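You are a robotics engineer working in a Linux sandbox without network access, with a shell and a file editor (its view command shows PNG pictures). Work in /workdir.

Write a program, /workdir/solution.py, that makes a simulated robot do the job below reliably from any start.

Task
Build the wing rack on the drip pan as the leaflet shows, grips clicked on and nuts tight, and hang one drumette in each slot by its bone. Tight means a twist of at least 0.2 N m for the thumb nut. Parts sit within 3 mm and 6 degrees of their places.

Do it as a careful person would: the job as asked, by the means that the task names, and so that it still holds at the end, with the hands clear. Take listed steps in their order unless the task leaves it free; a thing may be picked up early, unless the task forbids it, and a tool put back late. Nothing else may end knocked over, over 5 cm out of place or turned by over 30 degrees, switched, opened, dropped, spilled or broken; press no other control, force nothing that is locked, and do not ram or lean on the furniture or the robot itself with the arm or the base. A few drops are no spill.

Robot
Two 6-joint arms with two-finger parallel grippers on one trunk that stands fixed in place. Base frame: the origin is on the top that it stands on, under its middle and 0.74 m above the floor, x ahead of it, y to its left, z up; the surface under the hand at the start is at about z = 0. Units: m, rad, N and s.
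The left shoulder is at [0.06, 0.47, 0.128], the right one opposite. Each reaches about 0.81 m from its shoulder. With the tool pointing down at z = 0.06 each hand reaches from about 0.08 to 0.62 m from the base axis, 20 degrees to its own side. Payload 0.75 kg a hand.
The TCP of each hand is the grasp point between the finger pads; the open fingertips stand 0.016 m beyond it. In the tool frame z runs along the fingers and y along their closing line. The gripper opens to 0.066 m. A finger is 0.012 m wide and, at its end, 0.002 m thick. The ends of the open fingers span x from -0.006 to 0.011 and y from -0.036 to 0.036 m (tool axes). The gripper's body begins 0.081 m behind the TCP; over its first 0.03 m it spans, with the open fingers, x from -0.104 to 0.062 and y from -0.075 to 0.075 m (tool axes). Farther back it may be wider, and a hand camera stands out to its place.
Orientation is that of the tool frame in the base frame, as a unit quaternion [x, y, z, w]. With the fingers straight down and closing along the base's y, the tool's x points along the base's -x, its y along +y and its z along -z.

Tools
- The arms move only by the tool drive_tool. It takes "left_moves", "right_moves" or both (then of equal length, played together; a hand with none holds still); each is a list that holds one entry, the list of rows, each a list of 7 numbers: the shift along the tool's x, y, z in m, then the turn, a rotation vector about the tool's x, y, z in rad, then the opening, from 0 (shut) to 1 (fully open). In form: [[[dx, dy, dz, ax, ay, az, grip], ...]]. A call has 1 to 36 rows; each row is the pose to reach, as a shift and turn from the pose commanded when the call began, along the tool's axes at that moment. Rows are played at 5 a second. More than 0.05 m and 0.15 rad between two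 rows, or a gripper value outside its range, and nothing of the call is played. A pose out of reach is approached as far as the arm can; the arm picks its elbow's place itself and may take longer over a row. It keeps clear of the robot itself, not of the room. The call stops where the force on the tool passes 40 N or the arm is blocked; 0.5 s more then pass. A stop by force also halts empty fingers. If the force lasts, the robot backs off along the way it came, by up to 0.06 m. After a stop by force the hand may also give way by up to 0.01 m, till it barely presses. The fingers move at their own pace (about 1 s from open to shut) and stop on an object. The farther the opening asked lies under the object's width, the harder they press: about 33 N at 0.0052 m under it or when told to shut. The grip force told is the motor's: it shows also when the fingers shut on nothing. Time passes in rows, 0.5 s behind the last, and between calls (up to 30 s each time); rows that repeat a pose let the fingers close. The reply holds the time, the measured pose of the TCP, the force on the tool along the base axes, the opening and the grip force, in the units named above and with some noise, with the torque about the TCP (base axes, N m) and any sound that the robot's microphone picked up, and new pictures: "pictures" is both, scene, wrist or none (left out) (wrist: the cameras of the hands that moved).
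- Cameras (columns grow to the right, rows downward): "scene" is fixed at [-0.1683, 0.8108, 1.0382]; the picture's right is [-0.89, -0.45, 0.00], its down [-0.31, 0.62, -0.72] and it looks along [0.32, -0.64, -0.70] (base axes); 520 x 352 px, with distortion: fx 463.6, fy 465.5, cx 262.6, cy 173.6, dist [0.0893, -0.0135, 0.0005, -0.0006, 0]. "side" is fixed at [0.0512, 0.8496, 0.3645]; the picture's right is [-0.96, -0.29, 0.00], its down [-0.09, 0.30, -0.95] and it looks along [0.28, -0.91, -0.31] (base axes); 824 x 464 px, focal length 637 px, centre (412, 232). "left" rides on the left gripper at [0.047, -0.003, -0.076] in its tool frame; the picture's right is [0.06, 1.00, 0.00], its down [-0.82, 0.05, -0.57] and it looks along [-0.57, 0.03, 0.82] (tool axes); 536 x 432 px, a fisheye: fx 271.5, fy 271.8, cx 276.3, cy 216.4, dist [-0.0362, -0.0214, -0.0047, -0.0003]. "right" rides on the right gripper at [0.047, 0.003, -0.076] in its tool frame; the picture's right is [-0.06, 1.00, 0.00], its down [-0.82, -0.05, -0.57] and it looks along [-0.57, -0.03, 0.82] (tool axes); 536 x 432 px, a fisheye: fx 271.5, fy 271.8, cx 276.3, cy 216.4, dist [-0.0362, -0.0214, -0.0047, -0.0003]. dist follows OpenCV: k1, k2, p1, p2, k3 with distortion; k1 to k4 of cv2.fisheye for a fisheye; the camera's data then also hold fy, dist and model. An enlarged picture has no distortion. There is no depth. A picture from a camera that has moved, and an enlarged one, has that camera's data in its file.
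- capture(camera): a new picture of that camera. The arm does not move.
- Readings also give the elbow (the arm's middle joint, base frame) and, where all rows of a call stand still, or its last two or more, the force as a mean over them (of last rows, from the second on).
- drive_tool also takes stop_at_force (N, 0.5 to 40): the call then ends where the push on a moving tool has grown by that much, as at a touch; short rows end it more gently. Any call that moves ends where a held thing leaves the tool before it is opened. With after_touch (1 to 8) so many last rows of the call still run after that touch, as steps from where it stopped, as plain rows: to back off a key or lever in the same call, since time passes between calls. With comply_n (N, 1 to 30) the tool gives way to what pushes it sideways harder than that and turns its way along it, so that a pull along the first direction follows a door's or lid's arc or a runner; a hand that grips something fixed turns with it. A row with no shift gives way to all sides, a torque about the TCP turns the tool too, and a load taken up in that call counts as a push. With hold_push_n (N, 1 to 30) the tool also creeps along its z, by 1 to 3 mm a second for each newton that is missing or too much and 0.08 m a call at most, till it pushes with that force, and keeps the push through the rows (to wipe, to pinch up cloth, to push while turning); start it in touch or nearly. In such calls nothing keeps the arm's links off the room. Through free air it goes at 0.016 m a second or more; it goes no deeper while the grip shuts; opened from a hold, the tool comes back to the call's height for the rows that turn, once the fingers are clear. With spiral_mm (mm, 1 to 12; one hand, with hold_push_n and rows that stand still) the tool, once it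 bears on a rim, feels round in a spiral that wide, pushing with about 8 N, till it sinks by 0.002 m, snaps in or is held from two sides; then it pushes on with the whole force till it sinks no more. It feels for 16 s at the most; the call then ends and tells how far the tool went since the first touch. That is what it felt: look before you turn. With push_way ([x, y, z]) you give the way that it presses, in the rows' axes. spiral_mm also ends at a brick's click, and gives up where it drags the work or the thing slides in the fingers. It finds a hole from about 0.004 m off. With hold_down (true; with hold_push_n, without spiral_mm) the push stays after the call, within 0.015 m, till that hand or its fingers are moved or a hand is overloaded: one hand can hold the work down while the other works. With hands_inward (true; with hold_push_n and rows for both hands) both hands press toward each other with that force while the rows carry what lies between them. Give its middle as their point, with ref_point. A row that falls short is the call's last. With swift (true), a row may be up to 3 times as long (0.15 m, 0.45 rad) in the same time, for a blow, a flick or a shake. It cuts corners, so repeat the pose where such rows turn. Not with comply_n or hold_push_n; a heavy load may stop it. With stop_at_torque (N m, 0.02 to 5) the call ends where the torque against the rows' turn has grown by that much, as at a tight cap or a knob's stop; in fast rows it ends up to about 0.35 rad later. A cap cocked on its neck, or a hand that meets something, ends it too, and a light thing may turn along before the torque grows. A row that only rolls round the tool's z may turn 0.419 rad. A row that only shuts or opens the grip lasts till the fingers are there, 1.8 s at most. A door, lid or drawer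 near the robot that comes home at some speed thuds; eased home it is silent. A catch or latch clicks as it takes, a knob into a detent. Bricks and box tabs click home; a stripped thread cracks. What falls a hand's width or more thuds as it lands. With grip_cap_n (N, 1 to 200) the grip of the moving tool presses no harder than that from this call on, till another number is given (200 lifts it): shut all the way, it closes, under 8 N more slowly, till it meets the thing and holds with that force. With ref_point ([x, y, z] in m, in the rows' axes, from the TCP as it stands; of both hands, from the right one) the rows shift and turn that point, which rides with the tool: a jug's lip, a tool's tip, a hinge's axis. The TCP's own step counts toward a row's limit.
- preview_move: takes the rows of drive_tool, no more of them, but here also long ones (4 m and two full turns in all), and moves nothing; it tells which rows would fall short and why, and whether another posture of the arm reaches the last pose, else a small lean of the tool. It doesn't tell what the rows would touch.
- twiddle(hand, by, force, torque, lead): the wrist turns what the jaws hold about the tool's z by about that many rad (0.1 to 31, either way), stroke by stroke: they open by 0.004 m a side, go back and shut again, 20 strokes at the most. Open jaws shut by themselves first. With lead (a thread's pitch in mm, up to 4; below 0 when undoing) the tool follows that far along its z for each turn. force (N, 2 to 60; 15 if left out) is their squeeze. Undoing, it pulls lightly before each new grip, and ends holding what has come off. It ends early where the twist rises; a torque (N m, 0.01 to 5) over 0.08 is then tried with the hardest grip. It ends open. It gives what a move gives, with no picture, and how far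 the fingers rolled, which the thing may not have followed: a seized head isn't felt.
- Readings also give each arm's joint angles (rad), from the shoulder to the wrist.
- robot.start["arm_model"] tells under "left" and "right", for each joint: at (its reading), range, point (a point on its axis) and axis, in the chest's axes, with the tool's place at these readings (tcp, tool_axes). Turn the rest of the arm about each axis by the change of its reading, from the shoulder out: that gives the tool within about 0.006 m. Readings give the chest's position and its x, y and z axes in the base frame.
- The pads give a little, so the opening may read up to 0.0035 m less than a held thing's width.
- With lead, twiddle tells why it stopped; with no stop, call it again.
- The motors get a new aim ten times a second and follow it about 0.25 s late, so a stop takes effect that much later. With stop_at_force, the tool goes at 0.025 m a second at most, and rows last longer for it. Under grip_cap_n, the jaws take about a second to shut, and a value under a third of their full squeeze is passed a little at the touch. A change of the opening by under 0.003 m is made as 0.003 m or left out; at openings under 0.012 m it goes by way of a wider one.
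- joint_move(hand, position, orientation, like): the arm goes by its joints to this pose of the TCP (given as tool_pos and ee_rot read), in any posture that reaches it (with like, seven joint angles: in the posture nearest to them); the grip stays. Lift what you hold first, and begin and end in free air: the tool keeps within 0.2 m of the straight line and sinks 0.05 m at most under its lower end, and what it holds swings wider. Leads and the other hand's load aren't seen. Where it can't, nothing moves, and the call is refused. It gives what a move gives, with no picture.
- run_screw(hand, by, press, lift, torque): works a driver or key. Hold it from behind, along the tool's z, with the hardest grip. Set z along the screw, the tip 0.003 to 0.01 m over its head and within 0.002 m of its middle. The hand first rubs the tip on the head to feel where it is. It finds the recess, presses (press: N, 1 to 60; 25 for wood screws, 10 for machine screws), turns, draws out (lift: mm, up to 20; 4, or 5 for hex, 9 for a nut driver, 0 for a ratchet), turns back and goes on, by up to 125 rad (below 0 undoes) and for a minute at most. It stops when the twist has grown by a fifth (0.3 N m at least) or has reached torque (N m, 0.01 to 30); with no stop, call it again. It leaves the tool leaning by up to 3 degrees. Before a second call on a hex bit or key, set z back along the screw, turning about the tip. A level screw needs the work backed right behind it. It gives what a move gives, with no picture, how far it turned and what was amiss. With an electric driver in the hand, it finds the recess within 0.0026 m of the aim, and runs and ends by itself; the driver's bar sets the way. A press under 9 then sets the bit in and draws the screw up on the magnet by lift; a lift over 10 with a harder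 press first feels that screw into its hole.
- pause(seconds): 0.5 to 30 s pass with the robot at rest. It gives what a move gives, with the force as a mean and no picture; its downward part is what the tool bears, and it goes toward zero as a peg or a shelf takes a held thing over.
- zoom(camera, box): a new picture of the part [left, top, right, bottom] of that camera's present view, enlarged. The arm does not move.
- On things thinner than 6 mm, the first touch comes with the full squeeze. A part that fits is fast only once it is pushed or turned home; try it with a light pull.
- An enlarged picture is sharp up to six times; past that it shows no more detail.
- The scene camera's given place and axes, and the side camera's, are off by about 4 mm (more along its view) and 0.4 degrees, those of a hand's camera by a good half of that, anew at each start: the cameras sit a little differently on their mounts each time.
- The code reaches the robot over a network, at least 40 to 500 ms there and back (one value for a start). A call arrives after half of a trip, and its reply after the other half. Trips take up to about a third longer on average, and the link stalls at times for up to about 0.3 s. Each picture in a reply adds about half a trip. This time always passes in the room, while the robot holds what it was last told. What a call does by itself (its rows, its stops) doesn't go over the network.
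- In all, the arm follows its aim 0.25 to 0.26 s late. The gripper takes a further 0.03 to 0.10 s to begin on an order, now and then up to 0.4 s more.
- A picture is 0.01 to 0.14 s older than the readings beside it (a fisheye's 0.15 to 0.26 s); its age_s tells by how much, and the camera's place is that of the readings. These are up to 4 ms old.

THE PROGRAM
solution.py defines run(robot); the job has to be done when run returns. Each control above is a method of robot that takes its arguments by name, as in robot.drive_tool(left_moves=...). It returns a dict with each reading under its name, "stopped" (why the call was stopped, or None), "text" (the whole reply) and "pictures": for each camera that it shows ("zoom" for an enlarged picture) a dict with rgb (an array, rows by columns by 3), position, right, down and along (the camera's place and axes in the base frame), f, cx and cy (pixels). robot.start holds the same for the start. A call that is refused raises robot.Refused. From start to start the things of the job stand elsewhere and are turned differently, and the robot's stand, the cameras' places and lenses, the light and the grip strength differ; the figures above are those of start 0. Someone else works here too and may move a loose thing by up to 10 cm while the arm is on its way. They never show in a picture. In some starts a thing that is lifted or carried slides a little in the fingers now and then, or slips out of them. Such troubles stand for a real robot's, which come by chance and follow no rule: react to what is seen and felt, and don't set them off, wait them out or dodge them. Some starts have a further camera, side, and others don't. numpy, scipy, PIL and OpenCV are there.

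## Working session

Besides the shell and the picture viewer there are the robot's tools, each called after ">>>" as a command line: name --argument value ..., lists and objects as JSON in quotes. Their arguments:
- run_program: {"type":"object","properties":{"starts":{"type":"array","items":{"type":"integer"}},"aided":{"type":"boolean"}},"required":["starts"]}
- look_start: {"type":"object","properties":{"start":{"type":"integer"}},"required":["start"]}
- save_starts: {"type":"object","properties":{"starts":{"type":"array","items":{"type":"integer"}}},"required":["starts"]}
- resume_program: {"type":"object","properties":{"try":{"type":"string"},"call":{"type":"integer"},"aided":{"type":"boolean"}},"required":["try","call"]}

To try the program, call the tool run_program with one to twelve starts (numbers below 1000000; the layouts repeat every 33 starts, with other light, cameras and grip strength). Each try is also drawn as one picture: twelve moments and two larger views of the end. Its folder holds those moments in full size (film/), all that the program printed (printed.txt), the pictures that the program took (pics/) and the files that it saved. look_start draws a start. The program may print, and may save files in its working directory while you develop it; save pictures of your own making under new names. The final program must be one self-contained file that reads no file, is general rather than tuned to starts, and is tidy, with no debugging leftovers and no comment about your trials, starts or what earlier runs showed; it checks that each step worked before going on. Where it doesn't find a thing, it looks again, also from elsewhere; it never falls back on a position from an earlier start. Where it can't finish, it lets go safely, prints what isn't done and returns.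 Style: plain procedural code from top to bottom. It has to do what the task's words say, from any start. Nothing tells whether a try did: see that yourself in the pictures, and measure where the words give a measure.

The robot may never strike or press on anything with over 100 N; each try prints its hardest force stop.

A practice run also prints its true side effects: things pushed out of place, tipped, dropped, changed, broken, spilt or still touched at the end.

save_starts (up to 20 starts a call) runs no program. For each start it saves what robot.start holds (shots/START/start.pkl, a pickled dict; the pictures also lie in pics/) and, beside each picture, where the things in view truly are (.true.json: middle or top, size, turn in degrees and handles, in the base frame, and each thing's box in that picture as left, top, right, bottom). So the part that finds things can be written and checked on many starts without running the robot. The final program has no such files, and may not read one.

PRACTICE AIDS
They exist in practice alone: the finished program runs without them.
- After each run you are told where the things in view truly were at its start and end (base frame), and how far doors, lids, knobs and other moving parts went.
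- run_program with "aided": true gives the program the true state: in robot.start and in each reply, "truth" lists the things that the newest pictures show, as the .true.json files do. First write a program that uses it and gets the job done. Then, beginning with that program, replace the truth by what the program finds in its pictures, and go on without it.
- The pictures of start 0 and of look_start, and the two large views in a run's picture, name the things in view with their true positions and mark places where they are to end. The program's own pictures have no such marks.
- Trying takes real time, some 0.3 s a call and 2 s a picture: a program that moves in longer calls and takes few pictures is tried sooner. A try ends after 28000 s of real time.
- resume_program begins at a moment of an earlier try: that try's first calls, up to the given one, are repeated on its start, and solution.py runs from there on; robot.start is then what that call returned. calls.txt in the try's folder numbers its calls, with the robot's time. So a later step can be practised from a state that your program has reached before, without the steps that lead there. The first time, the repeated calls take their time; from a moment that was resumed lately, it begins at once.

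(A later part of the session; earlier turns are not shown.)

```bash
cd /workdir && cat src/60_handle.py
```

```text
# ---------------------------------------------------------------- choosing a grasp

def hold(height, inset, width, openings, yaws, pitches=range(-30, 41, 10), best=0, ahead=3, offsets=(0,), rolls=(0,), cost=0.0):
    """Ways to take a kind, as tool poses in its frame: this height on it lies so far behind the fingertips (mm, degrees)."""
    grasps = []
    for yaw, pitch, roll, offset, wide in product(yaws, pitches, rolls, offsets, openings):
        rot = turn([roll * DEG, 0, 0]) @ pointing_down(yaw * DEG, pitch * DEG)
        pos = (np.array([offset, 0, height]) - rot @ [ahead, 0, 16 - inset]) * MM
        grasps.append(dict(pose=(pos, rot), width=width * MM, opening=wide * MM, release=openings[-1] * MM,
                           cost=cost + 0.2 * (pitch < 0) + abs(pitch - best) / 50 + abs(offset) / 20 + (openings[0] - wide) / 8))
    return grasps


ENDS, SIDES, ANY_PITCH = (0, 180), (0, 90, 180, 270), range(-180, 180, 10)
# the grasps with which each kind is fitted
GRASPS = dict(grip=hold(11, 6.5, 18, (34, 25), ENDS, range(-30, 31, 10)),
              cup=hold(21, 9, 45, (62, 54), ALL_ROUND),
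              post=hold(72, 15, 16, (34,), SIDES, best=10),
              plate=hold(13, 7, 6, (24,), ENDS, (0, 10, 20)),
              nut=hold(11.5, 7, 26.2, (42, 35), ALL_ROUND, (0,), ahead=0.5),
              drumette=hold(75.7, 10.5, 18, (38, 29), ALL_ROUND, best=10),
              pan=hold(9, 3, 56.2, (66,), ALL_ROUND, (0, 10, 20)))
# the grasps with which a thing that lies badly is set on a better spot
SPARE_GRASPS = dict(grip=hold(11, 6.5, 18, (34, 25), ENDS, offsets=(0, -20, 20))
                    + hold(14.5, 4, 18, (34, 25), ENDS, offsets=(0, -20, 20), cost=1)
                    + hold(14.5, 4, 18, (34, 25), ENDS, offsets=(0, -20, 20), rolls=(18, -18), cost=4)
                    + hold(9, 1, 18, (32, 24), ENDS, offsets=(0, -20, 20), rolls=(90, -90)),
                    cup=hold(18, 7, 45, (62, 54), ALL_ROUND, ANY_PITCH),
                    post=[grasp for height in (90, 72, 45, 20) for grasp in hold(height, 4, 16, (34, 25), SIDES, ANY_PITCH)],
                    plate=[],
                    nut=hold(11.5, 6, 26.2, (42, 35), ALL_ROUND, ANY_PITCH) + hold(13.5, 3, 26.2, (42, 35), ALL_ROUND, cost=1)
                    + hold(8.5, 3, 26.2, (42,), ALL_ROUND, range(120, 241, 10)),
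                    drumette=hold(75.7, 4.5, 18, (38, 29), ALL_ROUND, ANY_PITCH))
# the yaws at which each kind looks the same
SYMMETRY = dict(grip=ENDS, cup=ALL_ROUND, post=SIDES, plate=ENDS, nut=ALL_ROUND, drumette=ALL_ROUND)
# the leans (about x and y, in degrees) from which a kind falls back on its foot
RIGHTING = dict(grip=((40, 0), (-40, 0)), cup=((0, 15), (0, 30)), nut=((0, 10), (0, 20)))


def plan_move(thing, start, goals, grasps, lift, suits=None):
    """The hand, grasp and goal that take a thing from start most easily, or None. Goals are (pose, cost)."""
    ignore = [one for one in THINGS if one is thing or one["seat"] and thing["name"] == "pan"]
    things, known, options = {hand: surroundings(hand, ignore, alone=True) for hand in HANDS}, {}, []

    def cost_of(hand, pose, width, crowding=False):
        key = hand, width, crowding, (np.r_[pose[0] * 10, pose[1].ravel()].round(3) + 0.0).tobytes()
        if key not in known:
            known[key] = crowding_cost(pose, width, things[hand], lift) if crowding else posture_cost(hand, pose, width, lift)
        return known[key]

    for hand, grasp in product(HANDS, grasps):
        first = compose(start, grasp["pose"])
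        if first[1][2, 2] < -0.4 and abs(first[1][2, 1]) < 0.5:
            tried = sum(plan["hand"] == hand and norm(plan["grasp"]["pose"][1] - grasp["pose"][1]) < 0.4 for plan in thing["tried"])
            cost = grasp["cost"] + cost_of(hand, first, grasp["opening"]) + 2 * tried
            for goal, extra in goals if cost < np.inf else ():
                last = compose(goal, grasp["pose"])
                if suits is None or suits(last):
                    options.append(dict(cost=cost + extra + cost_of(hand, last, grasp["release"]), thing=thing, hand=hand,
                                        grasp=grasp, goal=goal, goals=goals, place=None, first=first, last=last))
    return cheapest(options, lambda plan: cost_of(plan["hand"], plan["first"], plan["grasp"]["opening"], True)
                    + cost_of(plan["hand"], plan["last"], plan["grasp"]["release"], True))


def free_spots(thing, lying=False):
    """Level points well apart, on the rack or the bare table, with room for a thing and the fingers round it."""
    if thing["name"] == "plate":
        return [thing["home"][0]]
    others = [one for one in THINGS if one is not thing and one["value"] is not None and not one["hand"]]
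    depots = [seat_pose(place)[0] for place in DEPOTS[bool(seated("plate"))].get(thing["name"], ())]
    spots = [depot for depot in depots if all(one["seat"] or norm(one["value"][0] - depot) > 0.05 for one in others)]
    points = TABLE[::6, ::6][area((0.08, 0.46), (-0.42, 0.42))[::6, ::6]]
    placed = [(one["value"], PAN_BULK if one["name"] == "pan" else one["shape"]) for one in others]
    room = np.min([((points + 0.005 * UP) @ planes[:, :3].T + planes[:, 3]).max(1)
                   for pose, shape in placed + FIXTURES for _, planes, _, _ in solids_of(None, pose, shape)], axis=0)
    sizes = np.abs(thing["shape"]["bulk"] - thing["shape"]["middle"]).max(0)
    for k in np.argsort(-room):
        if room[k] > max(sizes[0] + 0.02, sizes[2] * lying) and all(norm(points[k] - spot) > 0.08 for spot in spots):
            spots.append(points[k])
    return spots


def resting_goals(thing, spots):
    """The (pose, cost) in which a thing may be let go on these (point, cost) so that it comes to stand upright."""
    leans = [(0, 0), *(RIGHTING.get(thing["name"], ()) if tilt_of(pose_of(thing)[1]) > 40 * DEG else ())]
    yaws = heading(thing) + np.array(ENDS if thing["name"] == "plate" else ALL_ROUND) * DEG
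    return [(resting(thing["shape"], spin(yaw) @ turn(np.array([*lean, 0]) * DEG), point), cost + norm(lean) / 15)
            for (point, cost), yaw, lean in product(spots, yaws, leans)]


def lying_goals(thing):
    """The (pose, cost) in which a thing may be laid on its side: best with its top toward an arm, to be stood up next."""
    goals, lying = [], thing["value"][1] if tilt_of(thing["value"][1]) < 135 * DEG else tilted(0, 90 * DEG)
    for point, yaw in product(free_spots(thing, lying=True), ALL_ROUND):
        rot = spin(yaw * DEG) @ lying
        arm = min((shoulder(hand) - point for hand in HANDS), key=norm)
        goals.append((resting(thing["shape"], rot, point), 3 - 3 * rot[:, 2] @ unit(flat(arm)) + 20 * abs(norm(arm) - 0.42)))
    return goals


# ---------------------------------------------------------------- taking things up and setting them down

IN_HAND = np.array([0.8 * MM, 0.5 * MM, 0.8 * MM, 0.7 * DEG, 1.0 * DEG, 0.7 * DEG])
SLIPPED = np.array([4 * MM, 0.5 * MM, 4 * MM, 1 * DEG, 8 * DEG, 1.5 * DEG])


def refit(views, things, guesses, need=None):
    """As fit_best; a drumette first gets the oval shape that suits these views best."""
    def share(shape):
        thing["shape"] = shape
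        return match(views, [thing])[0]["share"]

    thing = things[0]
    if thing["name"] == "drumette":
        set_thing(thing, *guesses[0], thing["hand"])
        thing["shape"] = max(OVAL_DRUMETTES, key=share)
    return fit_best(views, things, guesses, need_of(thing) + 0.06, need)


def guesses_in_hand(thing):
    """A held thing is where it was, or it has slid or pivoted between the pads."""
    pos, rot = thing["value"]
    pivots = [turn([0, angle * DEG, 0]) for angle in (15, -15, 30, -30)]
    shifts = np.array([(0, 0, 7), (0, 0, 13), (7, 0, 0), (-7, 0, 0)]) * MM
    poses = [(pos, rot)] + [(pos + shift, rot) for shift in shifts] + [(PAD + pivot @ (pos - PAD), pivot @ rot) for pivot in pivots]
    return [((pos, rot), IN_HAND)] + [(pose, SLIPPED) for pose in poses]


def top_of(thing):
    return outline_of(thing)[:, 2].max()


def hover(hand, thing, grasp):
    """Go to where the open fingers stand well over a thing."""
    park(other(hand))
    ARM[hand]["grip"] = max(grasp["opening"] / FULL_OPENING, 0.8)
    pose = compose(pose_of(thing), grasp["pose"])
    travel(hand, backed_off(pose, top_of(thing) - pose[0][2] + 0.05))


def examine(hand, thing):
    """See from close by exactly how a thing stands."""
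    pose, (_, z, _, turned) = thing["value"], STANDING[thing["name"]][:4]
    views = [wide_view(hand) if thing["name"] in ("plate", "pan") else close_view(hand, outline_of(thing), 22)]
    if thing["name"] == "pan":
        carry_along(3)
        seen = fit(views, [thing], 0.3)
        carry_along()
    else:
        seen = refit(views, [thing], [(pose, spread(4, min(z, 1.2), max(turned, 3), lean)) for lean in (0.4, 2.5)])
    if not seen or norm(thing["value"][0] - pose[0]) > 0.015 or not looks_right(views[0], thing):
        raise lose(thing)


def seize(hand, thing, grasp):
    """Come down on a thing and shut the fingers on it."""
    pose = compose(pose_of(thing), grasp["pose"])
    ARM[hand]["grip"] = grasp["opening"] / FULL_OPENING
    move(hand, backed_off(pose, min(top_of(thing) - pose[0][2] + 0.02, 0.03)))
    settle(hand, 1.5 * MM)
    move(hand, pose, 0.005)
    miss = settle(hand, 0.9 * MM, 1.5 * MM)
    pos, rot = compose(inverse(tool_pose(hand)), pose_of(thing))
    if norm(miss) < 0.006:
        set_grip(hand, 0, grip_cap_n=200)
    note("take", thing["name"], "miss", miss * 1000, "width", opening(hand) * 1000, "force", LINK["reading"][hand + "_gripper_force"], "moved", (tool_pose(hand)[0] - pose[0]) * 1000)
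    if not grasp["width"] - 0.005 < opening(hand) < grasp["width"] + 0.003:
        set_grip(hand, grasp["opening"])
        move(hand, backed_off(pose, top_of(thing) - pose[0][2] + 0.04))
        raise Trouble(f"the fingers missed the {thing['name']}") if thing["seat"] else lose(thing)
    centred, square_on = inverse(grasp["pose"])
    pitched = turn(turn_vector(rot @ square_on.T) * [0, 1, 0])
    set_thing(thing, ([pos[0], centred[1], pos[2]], pitched @ square_on), IN_HAND, hand)
    thing["width"] = opening(hand)


def take(plan):
    hand, thing = plan["hand"], plan["thing"]
    thing["plan"] = plan
    thing["tried"].append(plan)
    hover(hand, thing, plan["grasp"])
    examine(hand, thing)
    seize(hand, thing, plan["grasp"])


def tool_for(thing, goal):
    return compose(goal, inverse(thing["value"]))


def let_go(hand):
    """Open a little and draw the hand clear. A thing that has entered its place counts as seated, till it is looked at."""
    thing = held_by(hand)
    thing["seat"] = thing["plan"]["place"] if engaged(thing) else None
    set_thing(thing, pose_of(thing), spread(1.5, 1, 1.5, 1))
    press(hand, 0)
    set_grip(hand, thing["plan"]["grasp"]["release"])
    pos, rot = aim_of(hand)
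    if abs(rot[2, 1]) > 0.6:
        move(hand, (pos - 0.03 * unit(flat(rot[:, 2])), rot), 0.006)
    move(hand, backed_off(aim_of(hand), max(top_of(thing) - pos[2], 0) + 0.045))
    ARM[hand]["grip"] = 1.0


def put_away(hand, goals=()):
    """Set the held thing down at the easiest of these (pose, cost) or on any free spot; upright, if that can be done."""
    thing = held_by(hand)
    width, things, spots = thing["plan"]["grasp"]["release"], surroundings(hand, alone=True), free_spots(thing)
    goals = [*goals, *resting_goals(thing, [(spot, 6) for spot in spots])]
    for look in (True, False):
        poses = [(tool_for(thing, goal), cost) for goal, cost in goals]
        for spot, yaw in product(spots, ALL_ROUND):
            pos, rot = tool_for(thing, resting(thing["shape"], pointing_down(yaw * DEG) @ thing["value"][1], spot))
            poses.append((raised((pos, rot), max(0.02 - pos[2], 0)), 20))
        best = cheapest([dict(pose=pose, cost=cost + posture_cost(hand, pose, width, 0.02)) for pose, cost in poses],
                        lambda option: crowding_cost(option["pose"], width, things, 0.02), np.inf)
        if not best:
            raise Trouble(f"there is no room to set the {thing['name']} down")
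        note("put away", thing["name"], best["cost"], best["pose"][0] * 1000, "tool", best["pose"][1][:, 2] * 10)
        travel(hand, raised(best["pose"], 0.02))
        if look:
            refit([close_view(hand, outline_of(thing), 40)], [thing], guesses_in_hand(thing), 0.3)
    move(hand, raised(best["pose"], 0.004), 0.008)
    settle(hand, 1.5 * MM, 2 * MM)
    rise(hand, -0.004, 0.003)
    press(hand, 2)
    note("   low", lowest_of(pose_of(thing), thing["shape"]) * 1000, LINK["reading"][hand + "_ft_force"])
    let_go(hand)
    thing["inspected"] = tilt_of(thing["value"][1]) < 5 * DEG


# ---------------------------------------------------------------- places on the pan

# how far a fitted part may stand from its drawn place
SEAT_PLAY = dict(grip=spread(0.7, 0.5, 1, 1), cup=spread(0.7, 0.5, 0, 0.2), post=spread(0.25, 0.6, 0.7, 0.5),
                 plate=spread(1, 0.7, 0.4, 0.3), nut=spread(1, 1, 0, 0.5), drumette=spread(2, 1.5, 0, 3))
# how high over its place each kind enters it
DEPTH = dict(grip=(RIB_TOP - TAB_TOP) * MM, cup=(RING_TOP - PAN_FLOOR) * MM, post=(SOCKET_TOP - PAN_FLOOR) * MM,
             plate=(STUD_TOP - SHOULDER) * MM, nut=(STUD_TOP - SHOULDER - PLATE_TOP) * MM, drumette=18 * MM)


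def seat(x=0.0, y=0.0, z=0.0):
    """A place on the pan, in mm."""
    return np.array([x, y, z]) * MM, np.eye(3)


# where things may be set down between two grasps, before the plate is on and after
PAN_DEPOTS = [seat(x, y, PAN_FLOOR) for x in (-75, 75) for y in (-42, 42)]
DEPOTS = dict(grip=PAN_DEPOTS, cup=PAN_DEPOTS), dict(nut=[seat(x, 0, RACK_TOP) for x in (-92, 92)])


def seat_pose(place):
    return compose(named("pan")[0]["value"], place)


def seated(name):
    return [thing for thing in named(name) if thing["seat"]]


def occupant(name, place):
    return next((thing for thing in seated(name) if norm(thing["seat"][0] - place[0]) < MM), None)


def carry_along(shift=0.0):
    """Allow for a shift of the pan by so many mm, and put the fitted parts where that leaves them."""
    pan, cov = named("pan")[0], BELIEF["cov"]
    loosen(pan, spread(shift, 0.02 * shift, shift / 3, 0.01 * shift))
    for thing in THINGS:
        if thing["seat"] and not thing["hand"]:
            thing["value"] = seat_pose(thing["seat"])
            lever = twists_of(pan["value"][0] - thing["value"][0], np.eye(3))
            cov[thing["index"], :] = lever @ cov[pan["index"], :]
            cov[:, thing["index"]] = cov[:, pan["index"]] @ lever.T
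            loosen(thing, SEAT_PLAY[thing["name"]])


def bearers(name, place):
    """The parts that this kind rests on, or that show best where those are."""
    if name == "nut":
        return [post for post in seated("post") if norm(flat(post["seat"][0] - place[0])) < 0.01] + seated("plate")
    return seated("plate") if name == "drumette" else (seated("post") if name == "plate" else []) + named("pan")


def target(name, place):
    """The pose of a place, as the parts that bear it truly stand."""
    parts = bearers(name, place)
    base = parts[-1]
    pos, rot = compose(base["value"], compose(inverse(base["seat"]), place) if base["seat"] else place)
    tips = sorted((spot_on(post, z=STUD_TOP * MM) for post in parts[:-1]), key=lambda tip: tip[0])
    if len(tips) == 2:
        rot = spin(bearing(tips[1] - tips[0]) - heading(base)) @ rot
    return (flat(np.mean(tips, axis=0)) + pos * UP if tips else pos), rot


def off_target(thing, place):
    """How far a thing is from a place, along the pan's axes."""
    return (pose_of(thing)[0] - target(thing["name"], place)[0]) @ named("pan")[0]["value"][1]


def engaged(thing):
    """Whether a thing has entered the place that it is meant for."""
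    if not thing["plan"]["place"]:
        return False
    off = off_target(thing, thing["plan"]["place"])
    return thing["clicked"] or norm(off[:2]) < 0.015 and off[2] < DEPTH[thing["name"]] - 0.003


def find_pan():
    """Find the pan anew, and with it all that is fitted to it."""
    pan, views = named("pan")[0], []
    pose, pan["lost"] = (flat(pan["value"][0]), spin(heading(pan))), False
    for view in views_round(pose[0]):
        views.append(view)
        set_thing(pan, pose, spread(1))
        carry_along(10)
        if not fit(views[-2:], [pan] + seated("plate"), 0.33) and (len(views) < 3 or spot([pan], views, around(pose[0], 0.15))):
            set_thing(pan, pose, spread(10))
        else:
            return carry_along()
    raise Trouble("the pan is not to be seen")


def side_views(hand):
    """Both ends of the rack, seen from beside it."""
    views = []
    for x in (-90, 90):
        middle = seat_pose(seat(x, 0, 110))[0]
        views.append(look_from(hand, middle, bearing(middle - shoulder(hand)), 0.29, 35 * DEG, 20 * DEG))
        views += [close_view(hand, np.vstack([outline_of(post, low=0.07), spot_on(post, z=0.185)]), 25) for post in seated("post")]
    return views


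def sight(thing, place, views, shift=4):
    """See exactly how the held thing and its place stand."""
    parts = bearers(thing["name"], place)
    carry_along(shift)
    if not fit(views, parts[-1:], 0.3):
        raise lose(named("pan")[0])
    carry_along(0.5)
    if not refit(views, [thing, *parts], guesses_in_hand(thing), 0.28):
        raise Trouble(f"the {thing['name']} does not show between the fingers")


def take_aim(hand, thing, place, height):
    """Hold the thing at this height over a place, and look at both."""
    name = thing["name"]
    pos, rot = raised(tool_for(thing, target(name, place)), height)
    if name == "plate":
        travel(hand, (pos, rot))
        views = [wide_view(hand)] + side_views(other(hand))
    elif name == "drumette":
        travel(hand, (pos, rot))
        views = [wide_view(hand), close_view(hand, outline_of(thing), 40)]
    else:
        travel(hand, (pos - 0.015 * unit(flat(rot[:, 0])), rot))
        patch = seat_pose(place)[0] + DEPTH[name] * UP + 0.02 * np.array([[1, 1, 0], [1, -1, 0], [-1, 1, 0], [-1, -1, 0]])
        views = [wide_view(hand), close_view(hand, np.vstack([outline_of(thing, high=0.03), patch]))]
    sight(thing, place, views)
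    if spare_reach(hand, tool_for(thing, target(name, place))) < -0.002:
        raise Trouble(f"the {name} cannot be brought to its place as it is held")


def bring(hand, thing, place, height, step, rest=0):
    """Move the held thing straight to this height over a place. Tells how high over it the thing then is."""
    move(hand, raised(tool_for(thing, target(thing["name"], place)), height), step, rest)
    return off_target(thing, place)[2]


def dip(hand, thing, place):
    """Bring the held thing down on the mouth of its place. Tells whether it went in."""
    depth = DEPTH[thing["name"]]
    press(hand, 0)
    bring(hand, thing, place, depth + 0.005, 0.006)
    miss = settle(hand, 0.6 * MM, 2 * MM, thing["value"][0], 0.003 if thing["name"] == "plate" else 0.009)
    if bring(hand, thing, place, depth - 0.006, 0.003, rest=1) > depth - 0.003:
        note("   first", off_target(thing, place) * 1000)
        press(hand, 4)
    note("enter", thing["name"], "miss", miss * 1000, "off", off_target(thing, place) * 1000, "depth", depth * 1000, "turn", turn_vector(pose_of(thing)[1] @ target(thing["name"], place)[1].T) / DEG)
    return engaged(thing)


def sink(hand, thing, place, stop):
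    """Lower the held thing step by step to the height stop, as long as it follows. Tells whether it did."""
    height, aim = off_target(thing, place)[2], np.inf
    while aim > stop:
        aim = max(height - 0.009, stop)
        height = bring(hand, thing, place, aim, 0.004)
        note("   sink", off_target(thing, place) * 1000)
        if height > aim + 0.006:
            return False
    return True


def jiggle(hand):
    """Shake the hand gently, so that what it holds finds its way past an edge."""
    pos, rot = aim_of(hand)
    phases = np.linspace(0, 4 * np.pi, 25)
    follow(hand, [(pos + [2 * MM * np.sin(phase / 2), 0, 0], spin(2.5 * DEG * np.sin(phase)) @ rot) for phase in phases], rest=1)


def lower_into(hand, thing, place, force, stop=0.0, short=0.003):
    """Lower the held thing into its place, down to the height stop or at most short of it, and press it there."""
    depth = DEPTH[thing["name"]]
    for _ in range(3):
        take_aim(hand, thing, place, depth + (0.055 if thing["name"] == "plate" else 0.018))
        if any(dip(hand, thing, place) for _ in range(2)):
            if not sink(hand, thing, place, stop):
                jiggle(hand)
                note("   jiggled", off_target(thing, place) * 1000)
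                sink(hand, thing, place, stop)
            press(hand, force)
            note("home", thing["name"], "off", off_target(thing, place) * 1000, LINK["reading"][hand + "_ft_force"])
            if thing["clicked"] or off_target(thing, place)[2] < stop + short:
                return
        press(hand, 0)
        bring(hand, thing, place, depth + 0.012, 0.005)
    raise Trouble(f"the {thing['name']} does not go into its place")


def look_at_place(thing):
    """Find a seated thing at its place, from over it and if need be from other sides."""
    name, hand, place = thing["name"], thing["plan"]["hand"], thing["seat"]
    support, turned = bearers(name, place)[-1:], STANDING[name][3] / 2
    carry_along()
    hover(hand, thing, thing["plan"]["grasp"])
    for swing in (0, 0.9, -0.9):
        middle = flat(middle_of(thing)) + top_of(thing) * UP
        views = [look_from(hand, middle, bearing(middle - shoulder(hand)) + swing, 0.19, 15 * DEG, 5 * DEG) if swing else wide_view(hand)]
        carry_along(8 if swing else 4)
        if name != "plate":
            fit(views, support, 0.3)
            views.append(close_view(hand, outline_of(thing), 25))
        pose = target(name, place)
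        guesses = [(pose, spread(3, 0.8 if name == "drumette" else 2, turned, 1.5)), (raised(pose, DEPTH[name] / 3), spread(5, 5, turned, 4))]
        if refit(views, [thing] + support * (name != "plate"), guesses, 0.3) and looks_right(views[0], thing):
            note("seated", name, off_target(thing, place) * 1000, "lean", turn_vector(thing["value"][1] @ pose[1].T) / DEG)
            return
    raise lose(thing)
```

```bash
cd /workdir && cat src/70_job.py
```

```text
# ---------------------------------------------------------------- fitting each kind

THREAD, THREAD_PITCH = 6 * MM, 1 * MM


def click_on(hand, grip, place):
    lower_into(hand, grip, place, 24, short=0.006)
    for force in (31, 37):
        if not grip["clicked"]:
            press(hand, force)


def set_in_ring(hand, cup, place):
    lower_into(hand, cup, place, 6, short=0.004)


def plug_in(hand, post, place):
    lower_into(hand, post, place, 12, short=0.022)


def lay_on_posts(hand, plate, place):
    lower_into(hand, plate, place, 5)


def start_on_stud(hand, nut, place):
    lower_into(hand, nut, place, 3, stop=THREAD)
    press(hand, 0)
    run_down(hand, nut, 30, 0.41, 10)


def run_down(hand, nut, angle, step, force):
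    """Turn the held nut on its stud by about this angle, stroke by stroke. Tells whether it got snug."""
    grasp, place = nut["plan"]["grasp"], nut["plan"]["place"]
    pose = compose((pose_of(nut)[0], target("nut", place)[1]), grasp["pose"])
    height, width = max(off_target(nut, place)[2], 0), grasp["width"] + 0.012
    things = surroundings(hand, [one for one in THINGS if one["seat"]])
    half = next((half for half in np.arange(1.4, 0.6, -0.1) if abs(roll_of(hand, pose)) + half < 2.95 and all(
        clearance(turned_by(pose, way * half), width, things) > 0.012 for way in (1, -1))), 0.6)
    for stroke in range(round(angle / (2 * half))):
        roll(hand, -2 * half if stroke else -half, width)
        move(hand, turned_by(raised(pose, -min(stroke * half / np.pi * THREAD_PITCH, height)), -half), 0.005)
        miss = settle(hand, 1.5 * MM, 3 * MM, roll=0.05)
        stopped = roll(hand, 2 * half, 0, step, grip_cap_n=force, stop_at_torque=0.2)
        note("   stroke", half, miss * 1000, (tool_pose(hand)[0] - aim_of(hand)[0]) * 1000, twist_on(hand), opening(hand) * 1000)
        if stopped:
            return "torque" in stopped
    return False


def twist_on(hand):
    return LINK["reading"][hand + "_wrist_torque"][2]


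def twist_home(hand, friction, least):
    """Twist the held nut on in small steps. Tells whether it has twice withstood the least twist."""
    twists, stopped = [], None
    press(hand, 5)
    while len(twists) < 10 and sum(twist > 0.34 for twist in twists) < 2 and not stopped:
        stopped = roll(hand, 0.09, 0, 0.04)
        twists.append(twist_on(hand) - friction)
    note("twists", np.array(twists) * 100, "friction", friction, opening(hand) * 1000)
    return sum(twist > least for twist in twists) >= 2


def hang(hand, drumette, place):
    """Slide the bone into its slot from the side."""
    def out(distance):
        return place[0] + [0, distance * np.sign(place[0][1]), 0], place[1]

    take_aim(hand, drumette, out(0.05), 0.07)
    for _ in range(2):
        bring(hand, drumette, out(0.05), 0.01, 0.015)
        bring(hand, drumette, out(0.028), 0.01, 0.01)
        settle(hand, 1.2 * MM, 2.5 * MM, neck_in_hand(drumette))
        if slide_home(hand, drumette, place, 0.01):
            return
    bring(hand, drumette, out(0.05), 0.01, 0.01)
    raise Trouble("the bone does not go into its slot")


def neck_in_hand(drumette):
    return drumette["value"][0] + drumette["value"][1][:, 2] * 0.064


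def slide_home(hand, drumette, place, lift):
    """Slide the bone to the end of its slot and lower the knuckle as far as the fingers allow. Tells whether it is in."""
    bring(hand, drumette, place, lift, 0.006, rest=1)
    sight(drumette, place, [wide_view(hand), close_view(hand, outline_of(drumette, low=0.03), 40)], shift=2)
    note("hang in", off_target(drumette, place) * 1000, LINK["reading"][hand + "_ft_force"])
    if norm(off_target(drumette, place)[:2]) > 0.008:
        return False
    goal = target("drumette", place)
    room = lowest_of(tool_for(drumette, goal), fingers_shape(29)) - goal[0][2] - KNUCKLE * MM
    bring(hand, drumette, place, max(0.0015 - room, 0.001), 0.004)
    settle(hand, 1.0 * MM, 2 * MM, neck_in_hand(drumette))
    note("hang down", off_target(drumette, place) * 1000, "room", room * 1000, LINK["reading"][hand + "_ft_force"])
    return True


def push_deeper(drumette):
    """Take a drumette that hangs short of its place by the top of its knuckle, and slide it home."""
    hand, grasp = drumette["plan"]["hand"], drumette["plan"]["grasp"]
    hover(hand, drumette, grasp)
    seize(hand, drumette, dict(grasp, pose=raised(grasp["pose"], 0.007)))
    rise(hand, 0.004, 0.003)
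    drumette["pushed"] = True
    slide_home(hand, drumette, drumette["seat"], 0.004)
    let_go(hand)


def from_outside(pose):
    """The fingers close along the rack, and the hand's camera is on the side away from it."""
    pan = named("pan")[0]["value"]
    return (pose[1][:, 0] @ pan[1][:, 1]) * np.sign((pose[0] - pan[0]) @ pan[1][:, 1]) > 0.75


# per kind: how it is fitted, which tool poses suit that, and how high over its place it may be seen afterwards
FITTING = dict(grip=(click_on, None, 1.5 * MM), cup=(set_in_ring, None, 2.5 * MM), post=(plug_in, None, 2.5 * MM),
               plate=(lay_on_posts, None, 2.5 * MM), nut=(start_on_stud, lambda pose: pose[1][0, 0] < -0.8, THREAD + 3 * MM),
               drumette=(hang, from_outside, 4 * MM))


# ---------------------------------------------------------------- the steps of the leaflet
# Each step makes one try from whatever state it meets, and tells whether its aim is reached.

def candidates(name, place):
    """The loose things that may go to this place, each found and looked at."""
    loose = [thing for thing in named(name) if not thing["seat"]]
    for thing in loose:
        if thing["lost"] or thing["value"] is None:
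            find_again(thing)
        if not thing["inspected"]:
            inspect(thing)
    if name == "drumette":
        loose = sorted(loose, key=lambda thing: -thing["value"][0][1] * np.sign(place[0][1]))[:(len(loose) - 1) % 6 + 1]
    return sorted(loose, key=lambda thing: norm(thing["value"][0] - seat_pose(place)[0]))[:2]


def plan_route(name, place):
    """The first move on the easiest way of a loose thing of this kind to the place. It may end on a free spot."""
    def direct(thing, start):
        plan = plan_move(thing, start, goals, GRASPS[name], lift, FITTING[name][1])
        return plan and dict(plan, place=(place[0], named("pan")[0]["value"][1].T @ plan["goal"][1]))

    release = raised(place, 0.008 if name == "drumette" else 0)
    goals = [(seat_pose(turned_by(release, yaw * DEG)), 0) for yaw in SYMMETRY[name]]
    loose, lift = candidates(name, place), DEPTH[name] + 0.006
    plans = [direct(thing, thing["value"]) for thing in loose]
    for thing in loose if all(not plan or plan["cost"] > 6 for plan in plans) else ():
        onward = [(spot, direct(thing, (spot, np.eye(3)))) for spot in free_spots(thing)]
        spots = [(spot, plan["cost"] + 2) for spot, plan in onward if plan]
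        plans.append(plan_move(thing, thing["value"], resting_goals(thing, spots), SPARE_GRASPS[name], lift))
    if not any(plans):
        plans = [plan_move(thing, thing["value"], lying_goals(thing), SPARE_GRASPS[name], lift)
                 for thing in loose if tilt_of(thing["value"][1]) > 60 * DEG]
    if not any(plans):
        for thing in loose:
            thing["inspected"] = False
        raise Trouble(f"no {name} can be taken hold of")
    plan = min(filter(None, plans), key=lambda plan: plan["cost"])
    note("plan", name, plan["hand"], "cost", plan["cost"], "open", plan["grasp"]["opening"] * 1000, "tool", plan["first"][1][:, 2] * 10, plan["last"][1][:, 2] * 10, "from", plan["thing"]["value"][0] * 1000, "to", plan["place"][0] * 1000 if plan["place"] else ("spot", plan["goal"][0] * 1000))
    return plan


def sits_right(thing):
    """Whether a seated thing is seen where it belongs."""
    name, place = thing["name"], thing["seat"]
    look_at_place(thing)
    off, lean = off_target(thing, place), tilt_of(target(name, place)[1].T @ thing["value"][1])
    if name == "drumette":
        off, lean = off + (thing["value"][1][:, 2] - UP) @ named("pan")[0]["value"][1] * 0.06, 0
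    return norm(off[:2]) < (6 if thing["pushed"] else 3) * MM and off[2] < FITTING[name][2] and lean < 4.5 * DEG


def install(name, place):
    """Bring a thing of this kind to its place."""
    thing = occupant(name, place)
    if not thing:
        plan = plan_route(name, place)
        hand, thing = plan["hand"], plan["thing"]
        take(plan)
        rise(hand, DEPTH[name] + 0.006, 0.008)
        keep_state("holding")
        if not plan["place"]:
            put_away(hand, plan["goals"])
            thing["tried"].pop()
            return False
        FITTING[name][0](hand, thing, plan["place"])
        let_go(hand)
        if not thing["seat"]:
            raise lose(thing)
    if thing["clicked"] or sits_right(thing):
        return True
    if name == "drumette" and engaged(thing):
        push_deeper(thing)
    else:
        thing.update(seat=None, inspected=False)
    return False


def screw_down(place):
    """Start a nut on its stud, then with fresh grips turn it snug and tight."""
    snug, least = False, 0.27
    for _ in range(10):
        if not install("nut", place):
            return False
        nut = occupant("nut", place)
        hand, down = nut["plan"]["hand"], off_target(nut, place)[2] < 3 * MM
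        for angle in (-0.3, 0.3) if snug else ():
            roll(hand, angle, FULL_OPENING)
        friction = twist_on(hand)
        seize(hand, nut, nut["plan"]["grasp"])
        if snug:
            tight, snug, least = twist_home(hand, friction, least), False, max(least - 0.03, 0.21)
        else:
            tight, snug = False, run_down(hand, nut, 13, 0.12, 200)
        let_go(hand)
        if tight and down:
            return True
    return False


def working_place(pan):
    """The pose of the pan, near its present one, in which the arms reach all of the rack best."""
    pos, yaw = pan["value"][0], heading(pan)
    things = [(pose_of(one), one["shape"]) for one in THINGS if one["value"] is not None and one is not pan and not one["seat"]] + FIXTURES
    free = min(least_gap([(pan["value"], PAN_BULK)], things), 0.008)

    def worth(pose):
        far, near, middle = (pose[0] + pose[1] @ [x * MM, 0, 0.15] for x in (SOCKET_X, -SOCKET_X, 0))
        margins = [max(spare_reach(hand, (far, pointing_down(0))) - 0.006 * (hand == "left") for hand in HANDS),
                   spare_reach("right", (far, pointing_down(90 * DEG, 25 * DEG))),
                   spare_reach("left", (middle, pointing_down(0, 20 * DEG))), norm(near[:2]) - 0.11]
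        return min(*margins, 0.015) - 0.05 * abs(pose[0][1] - pos[1]) - 0.02 * abs(bearing(pose[1][:, 0]))

    poses = [(np.array([x, pos[1] + dy, 0]), spin(yaw + change)) for x in np.arange(0.225, 0.28, 0.005)
             for dy in np.arange(-0.06, 0.041, 0.005) for change in np.arange(-12, 13, 2) * DEG]
    for goal in sorted(poses, key=worth, reverse=True):
        way = [(pos + share * (goal[0] - pos), spin(yaw + share * (bearing(goal[1][:, 0]) - yaw))) for share in (1, 0.75, 0.5, 0.25)]
        if all(least_gap([(pose, PAN_BULK)], things) >= free - MM for pose in way):
            note("working place", goal[0] * 1000, bearing(goal[1][:, 0]) / DEG, worth(goal) * 1000, "from", pos * 1000, yaw / DEG)
            return goal
    raise Trouble("there is no room to draw the pan nearer")


def draw_pan_nearer():
    """Slide the pan by its ring to where both posts are in reach from straight above."""
    pan = named("pan")[0]
    goal = working_place(pan)
    plan = plan_move(pan, pan["value"], [(goal, 0)], GRASPS["pan"], 0.025)
    if not plan:
        raise Trouble("the pan cannot be taken hold of")
    hand = plan["hand"]
    take(plan)
    for _ in range(4):
        miss, (pos, rot) = flat(goal[0] - pose_of(pan)[0]), aim_of(hand)
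        note("slide", miss * 1000, (bearing(goal[1][:, 0]) - heading(pan)) / DEG)
        if norm(miss) > 2 * MM:
            move(hand, (pos + miss, spin(bearing(goal[1][:, 0]) - heading(pan)) @ rot), 0.006)
    pos, rot = tool_pose(hand)
    move(hand, (flat(pos) + aim_of(hand)[0] * UP, rot), 0.005)
    let_go(hand)
    set_thing(pan, (flat(pan["value"][0]), spin(heading(pan))), spread(1, 0.2, 2))
    rise(hand, 0.06)
    examine(hand, pan)
    return norm(pan["value"][0] - goal[0]) < 0.008


def steps():
    drumettes = [(f"{hand} drumette {k + 1}", seat((2.5 - k) * SLOT_PITCH, side_of(hand) * SLOT_SEAT, RACK_TOP - KNUCKLE))
                 for hand in HANDS for k in range(6)]
    return ([("finding the parts", survey)]
            + [(f"grip {k + 1}", install, "grip", seat(0, y, TAB_TOP)) for k, y in enumerate((-RIB_Y, RIB_Y))]
            + [("steam cup", install, "cup", seat(0, 0, PAN_FLOOR)), ("drawing the pan into reach", draw_pan_nearer)]
            + [(f"post {k + 1}", install, "post", seat(x, 0, PAN_FLOOR)) for k, x in enumerate((-SOCKET_X, SOCKET_X))]
            + [("plate", install, "plate", seat(0, 0, PLATE_FOOT))]
            + [(f"nut {k + 1}", screw_down, seat(x, 0, RACK_TOP)) for k, x in enumerate((-SOCKET_X, SOCKET_X))]
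            + [(label, install, "drumette", place) for label, place in drumettes]
            + [(f"last look at {label}", install, "drumette", place) for label, place in drumettes])
```

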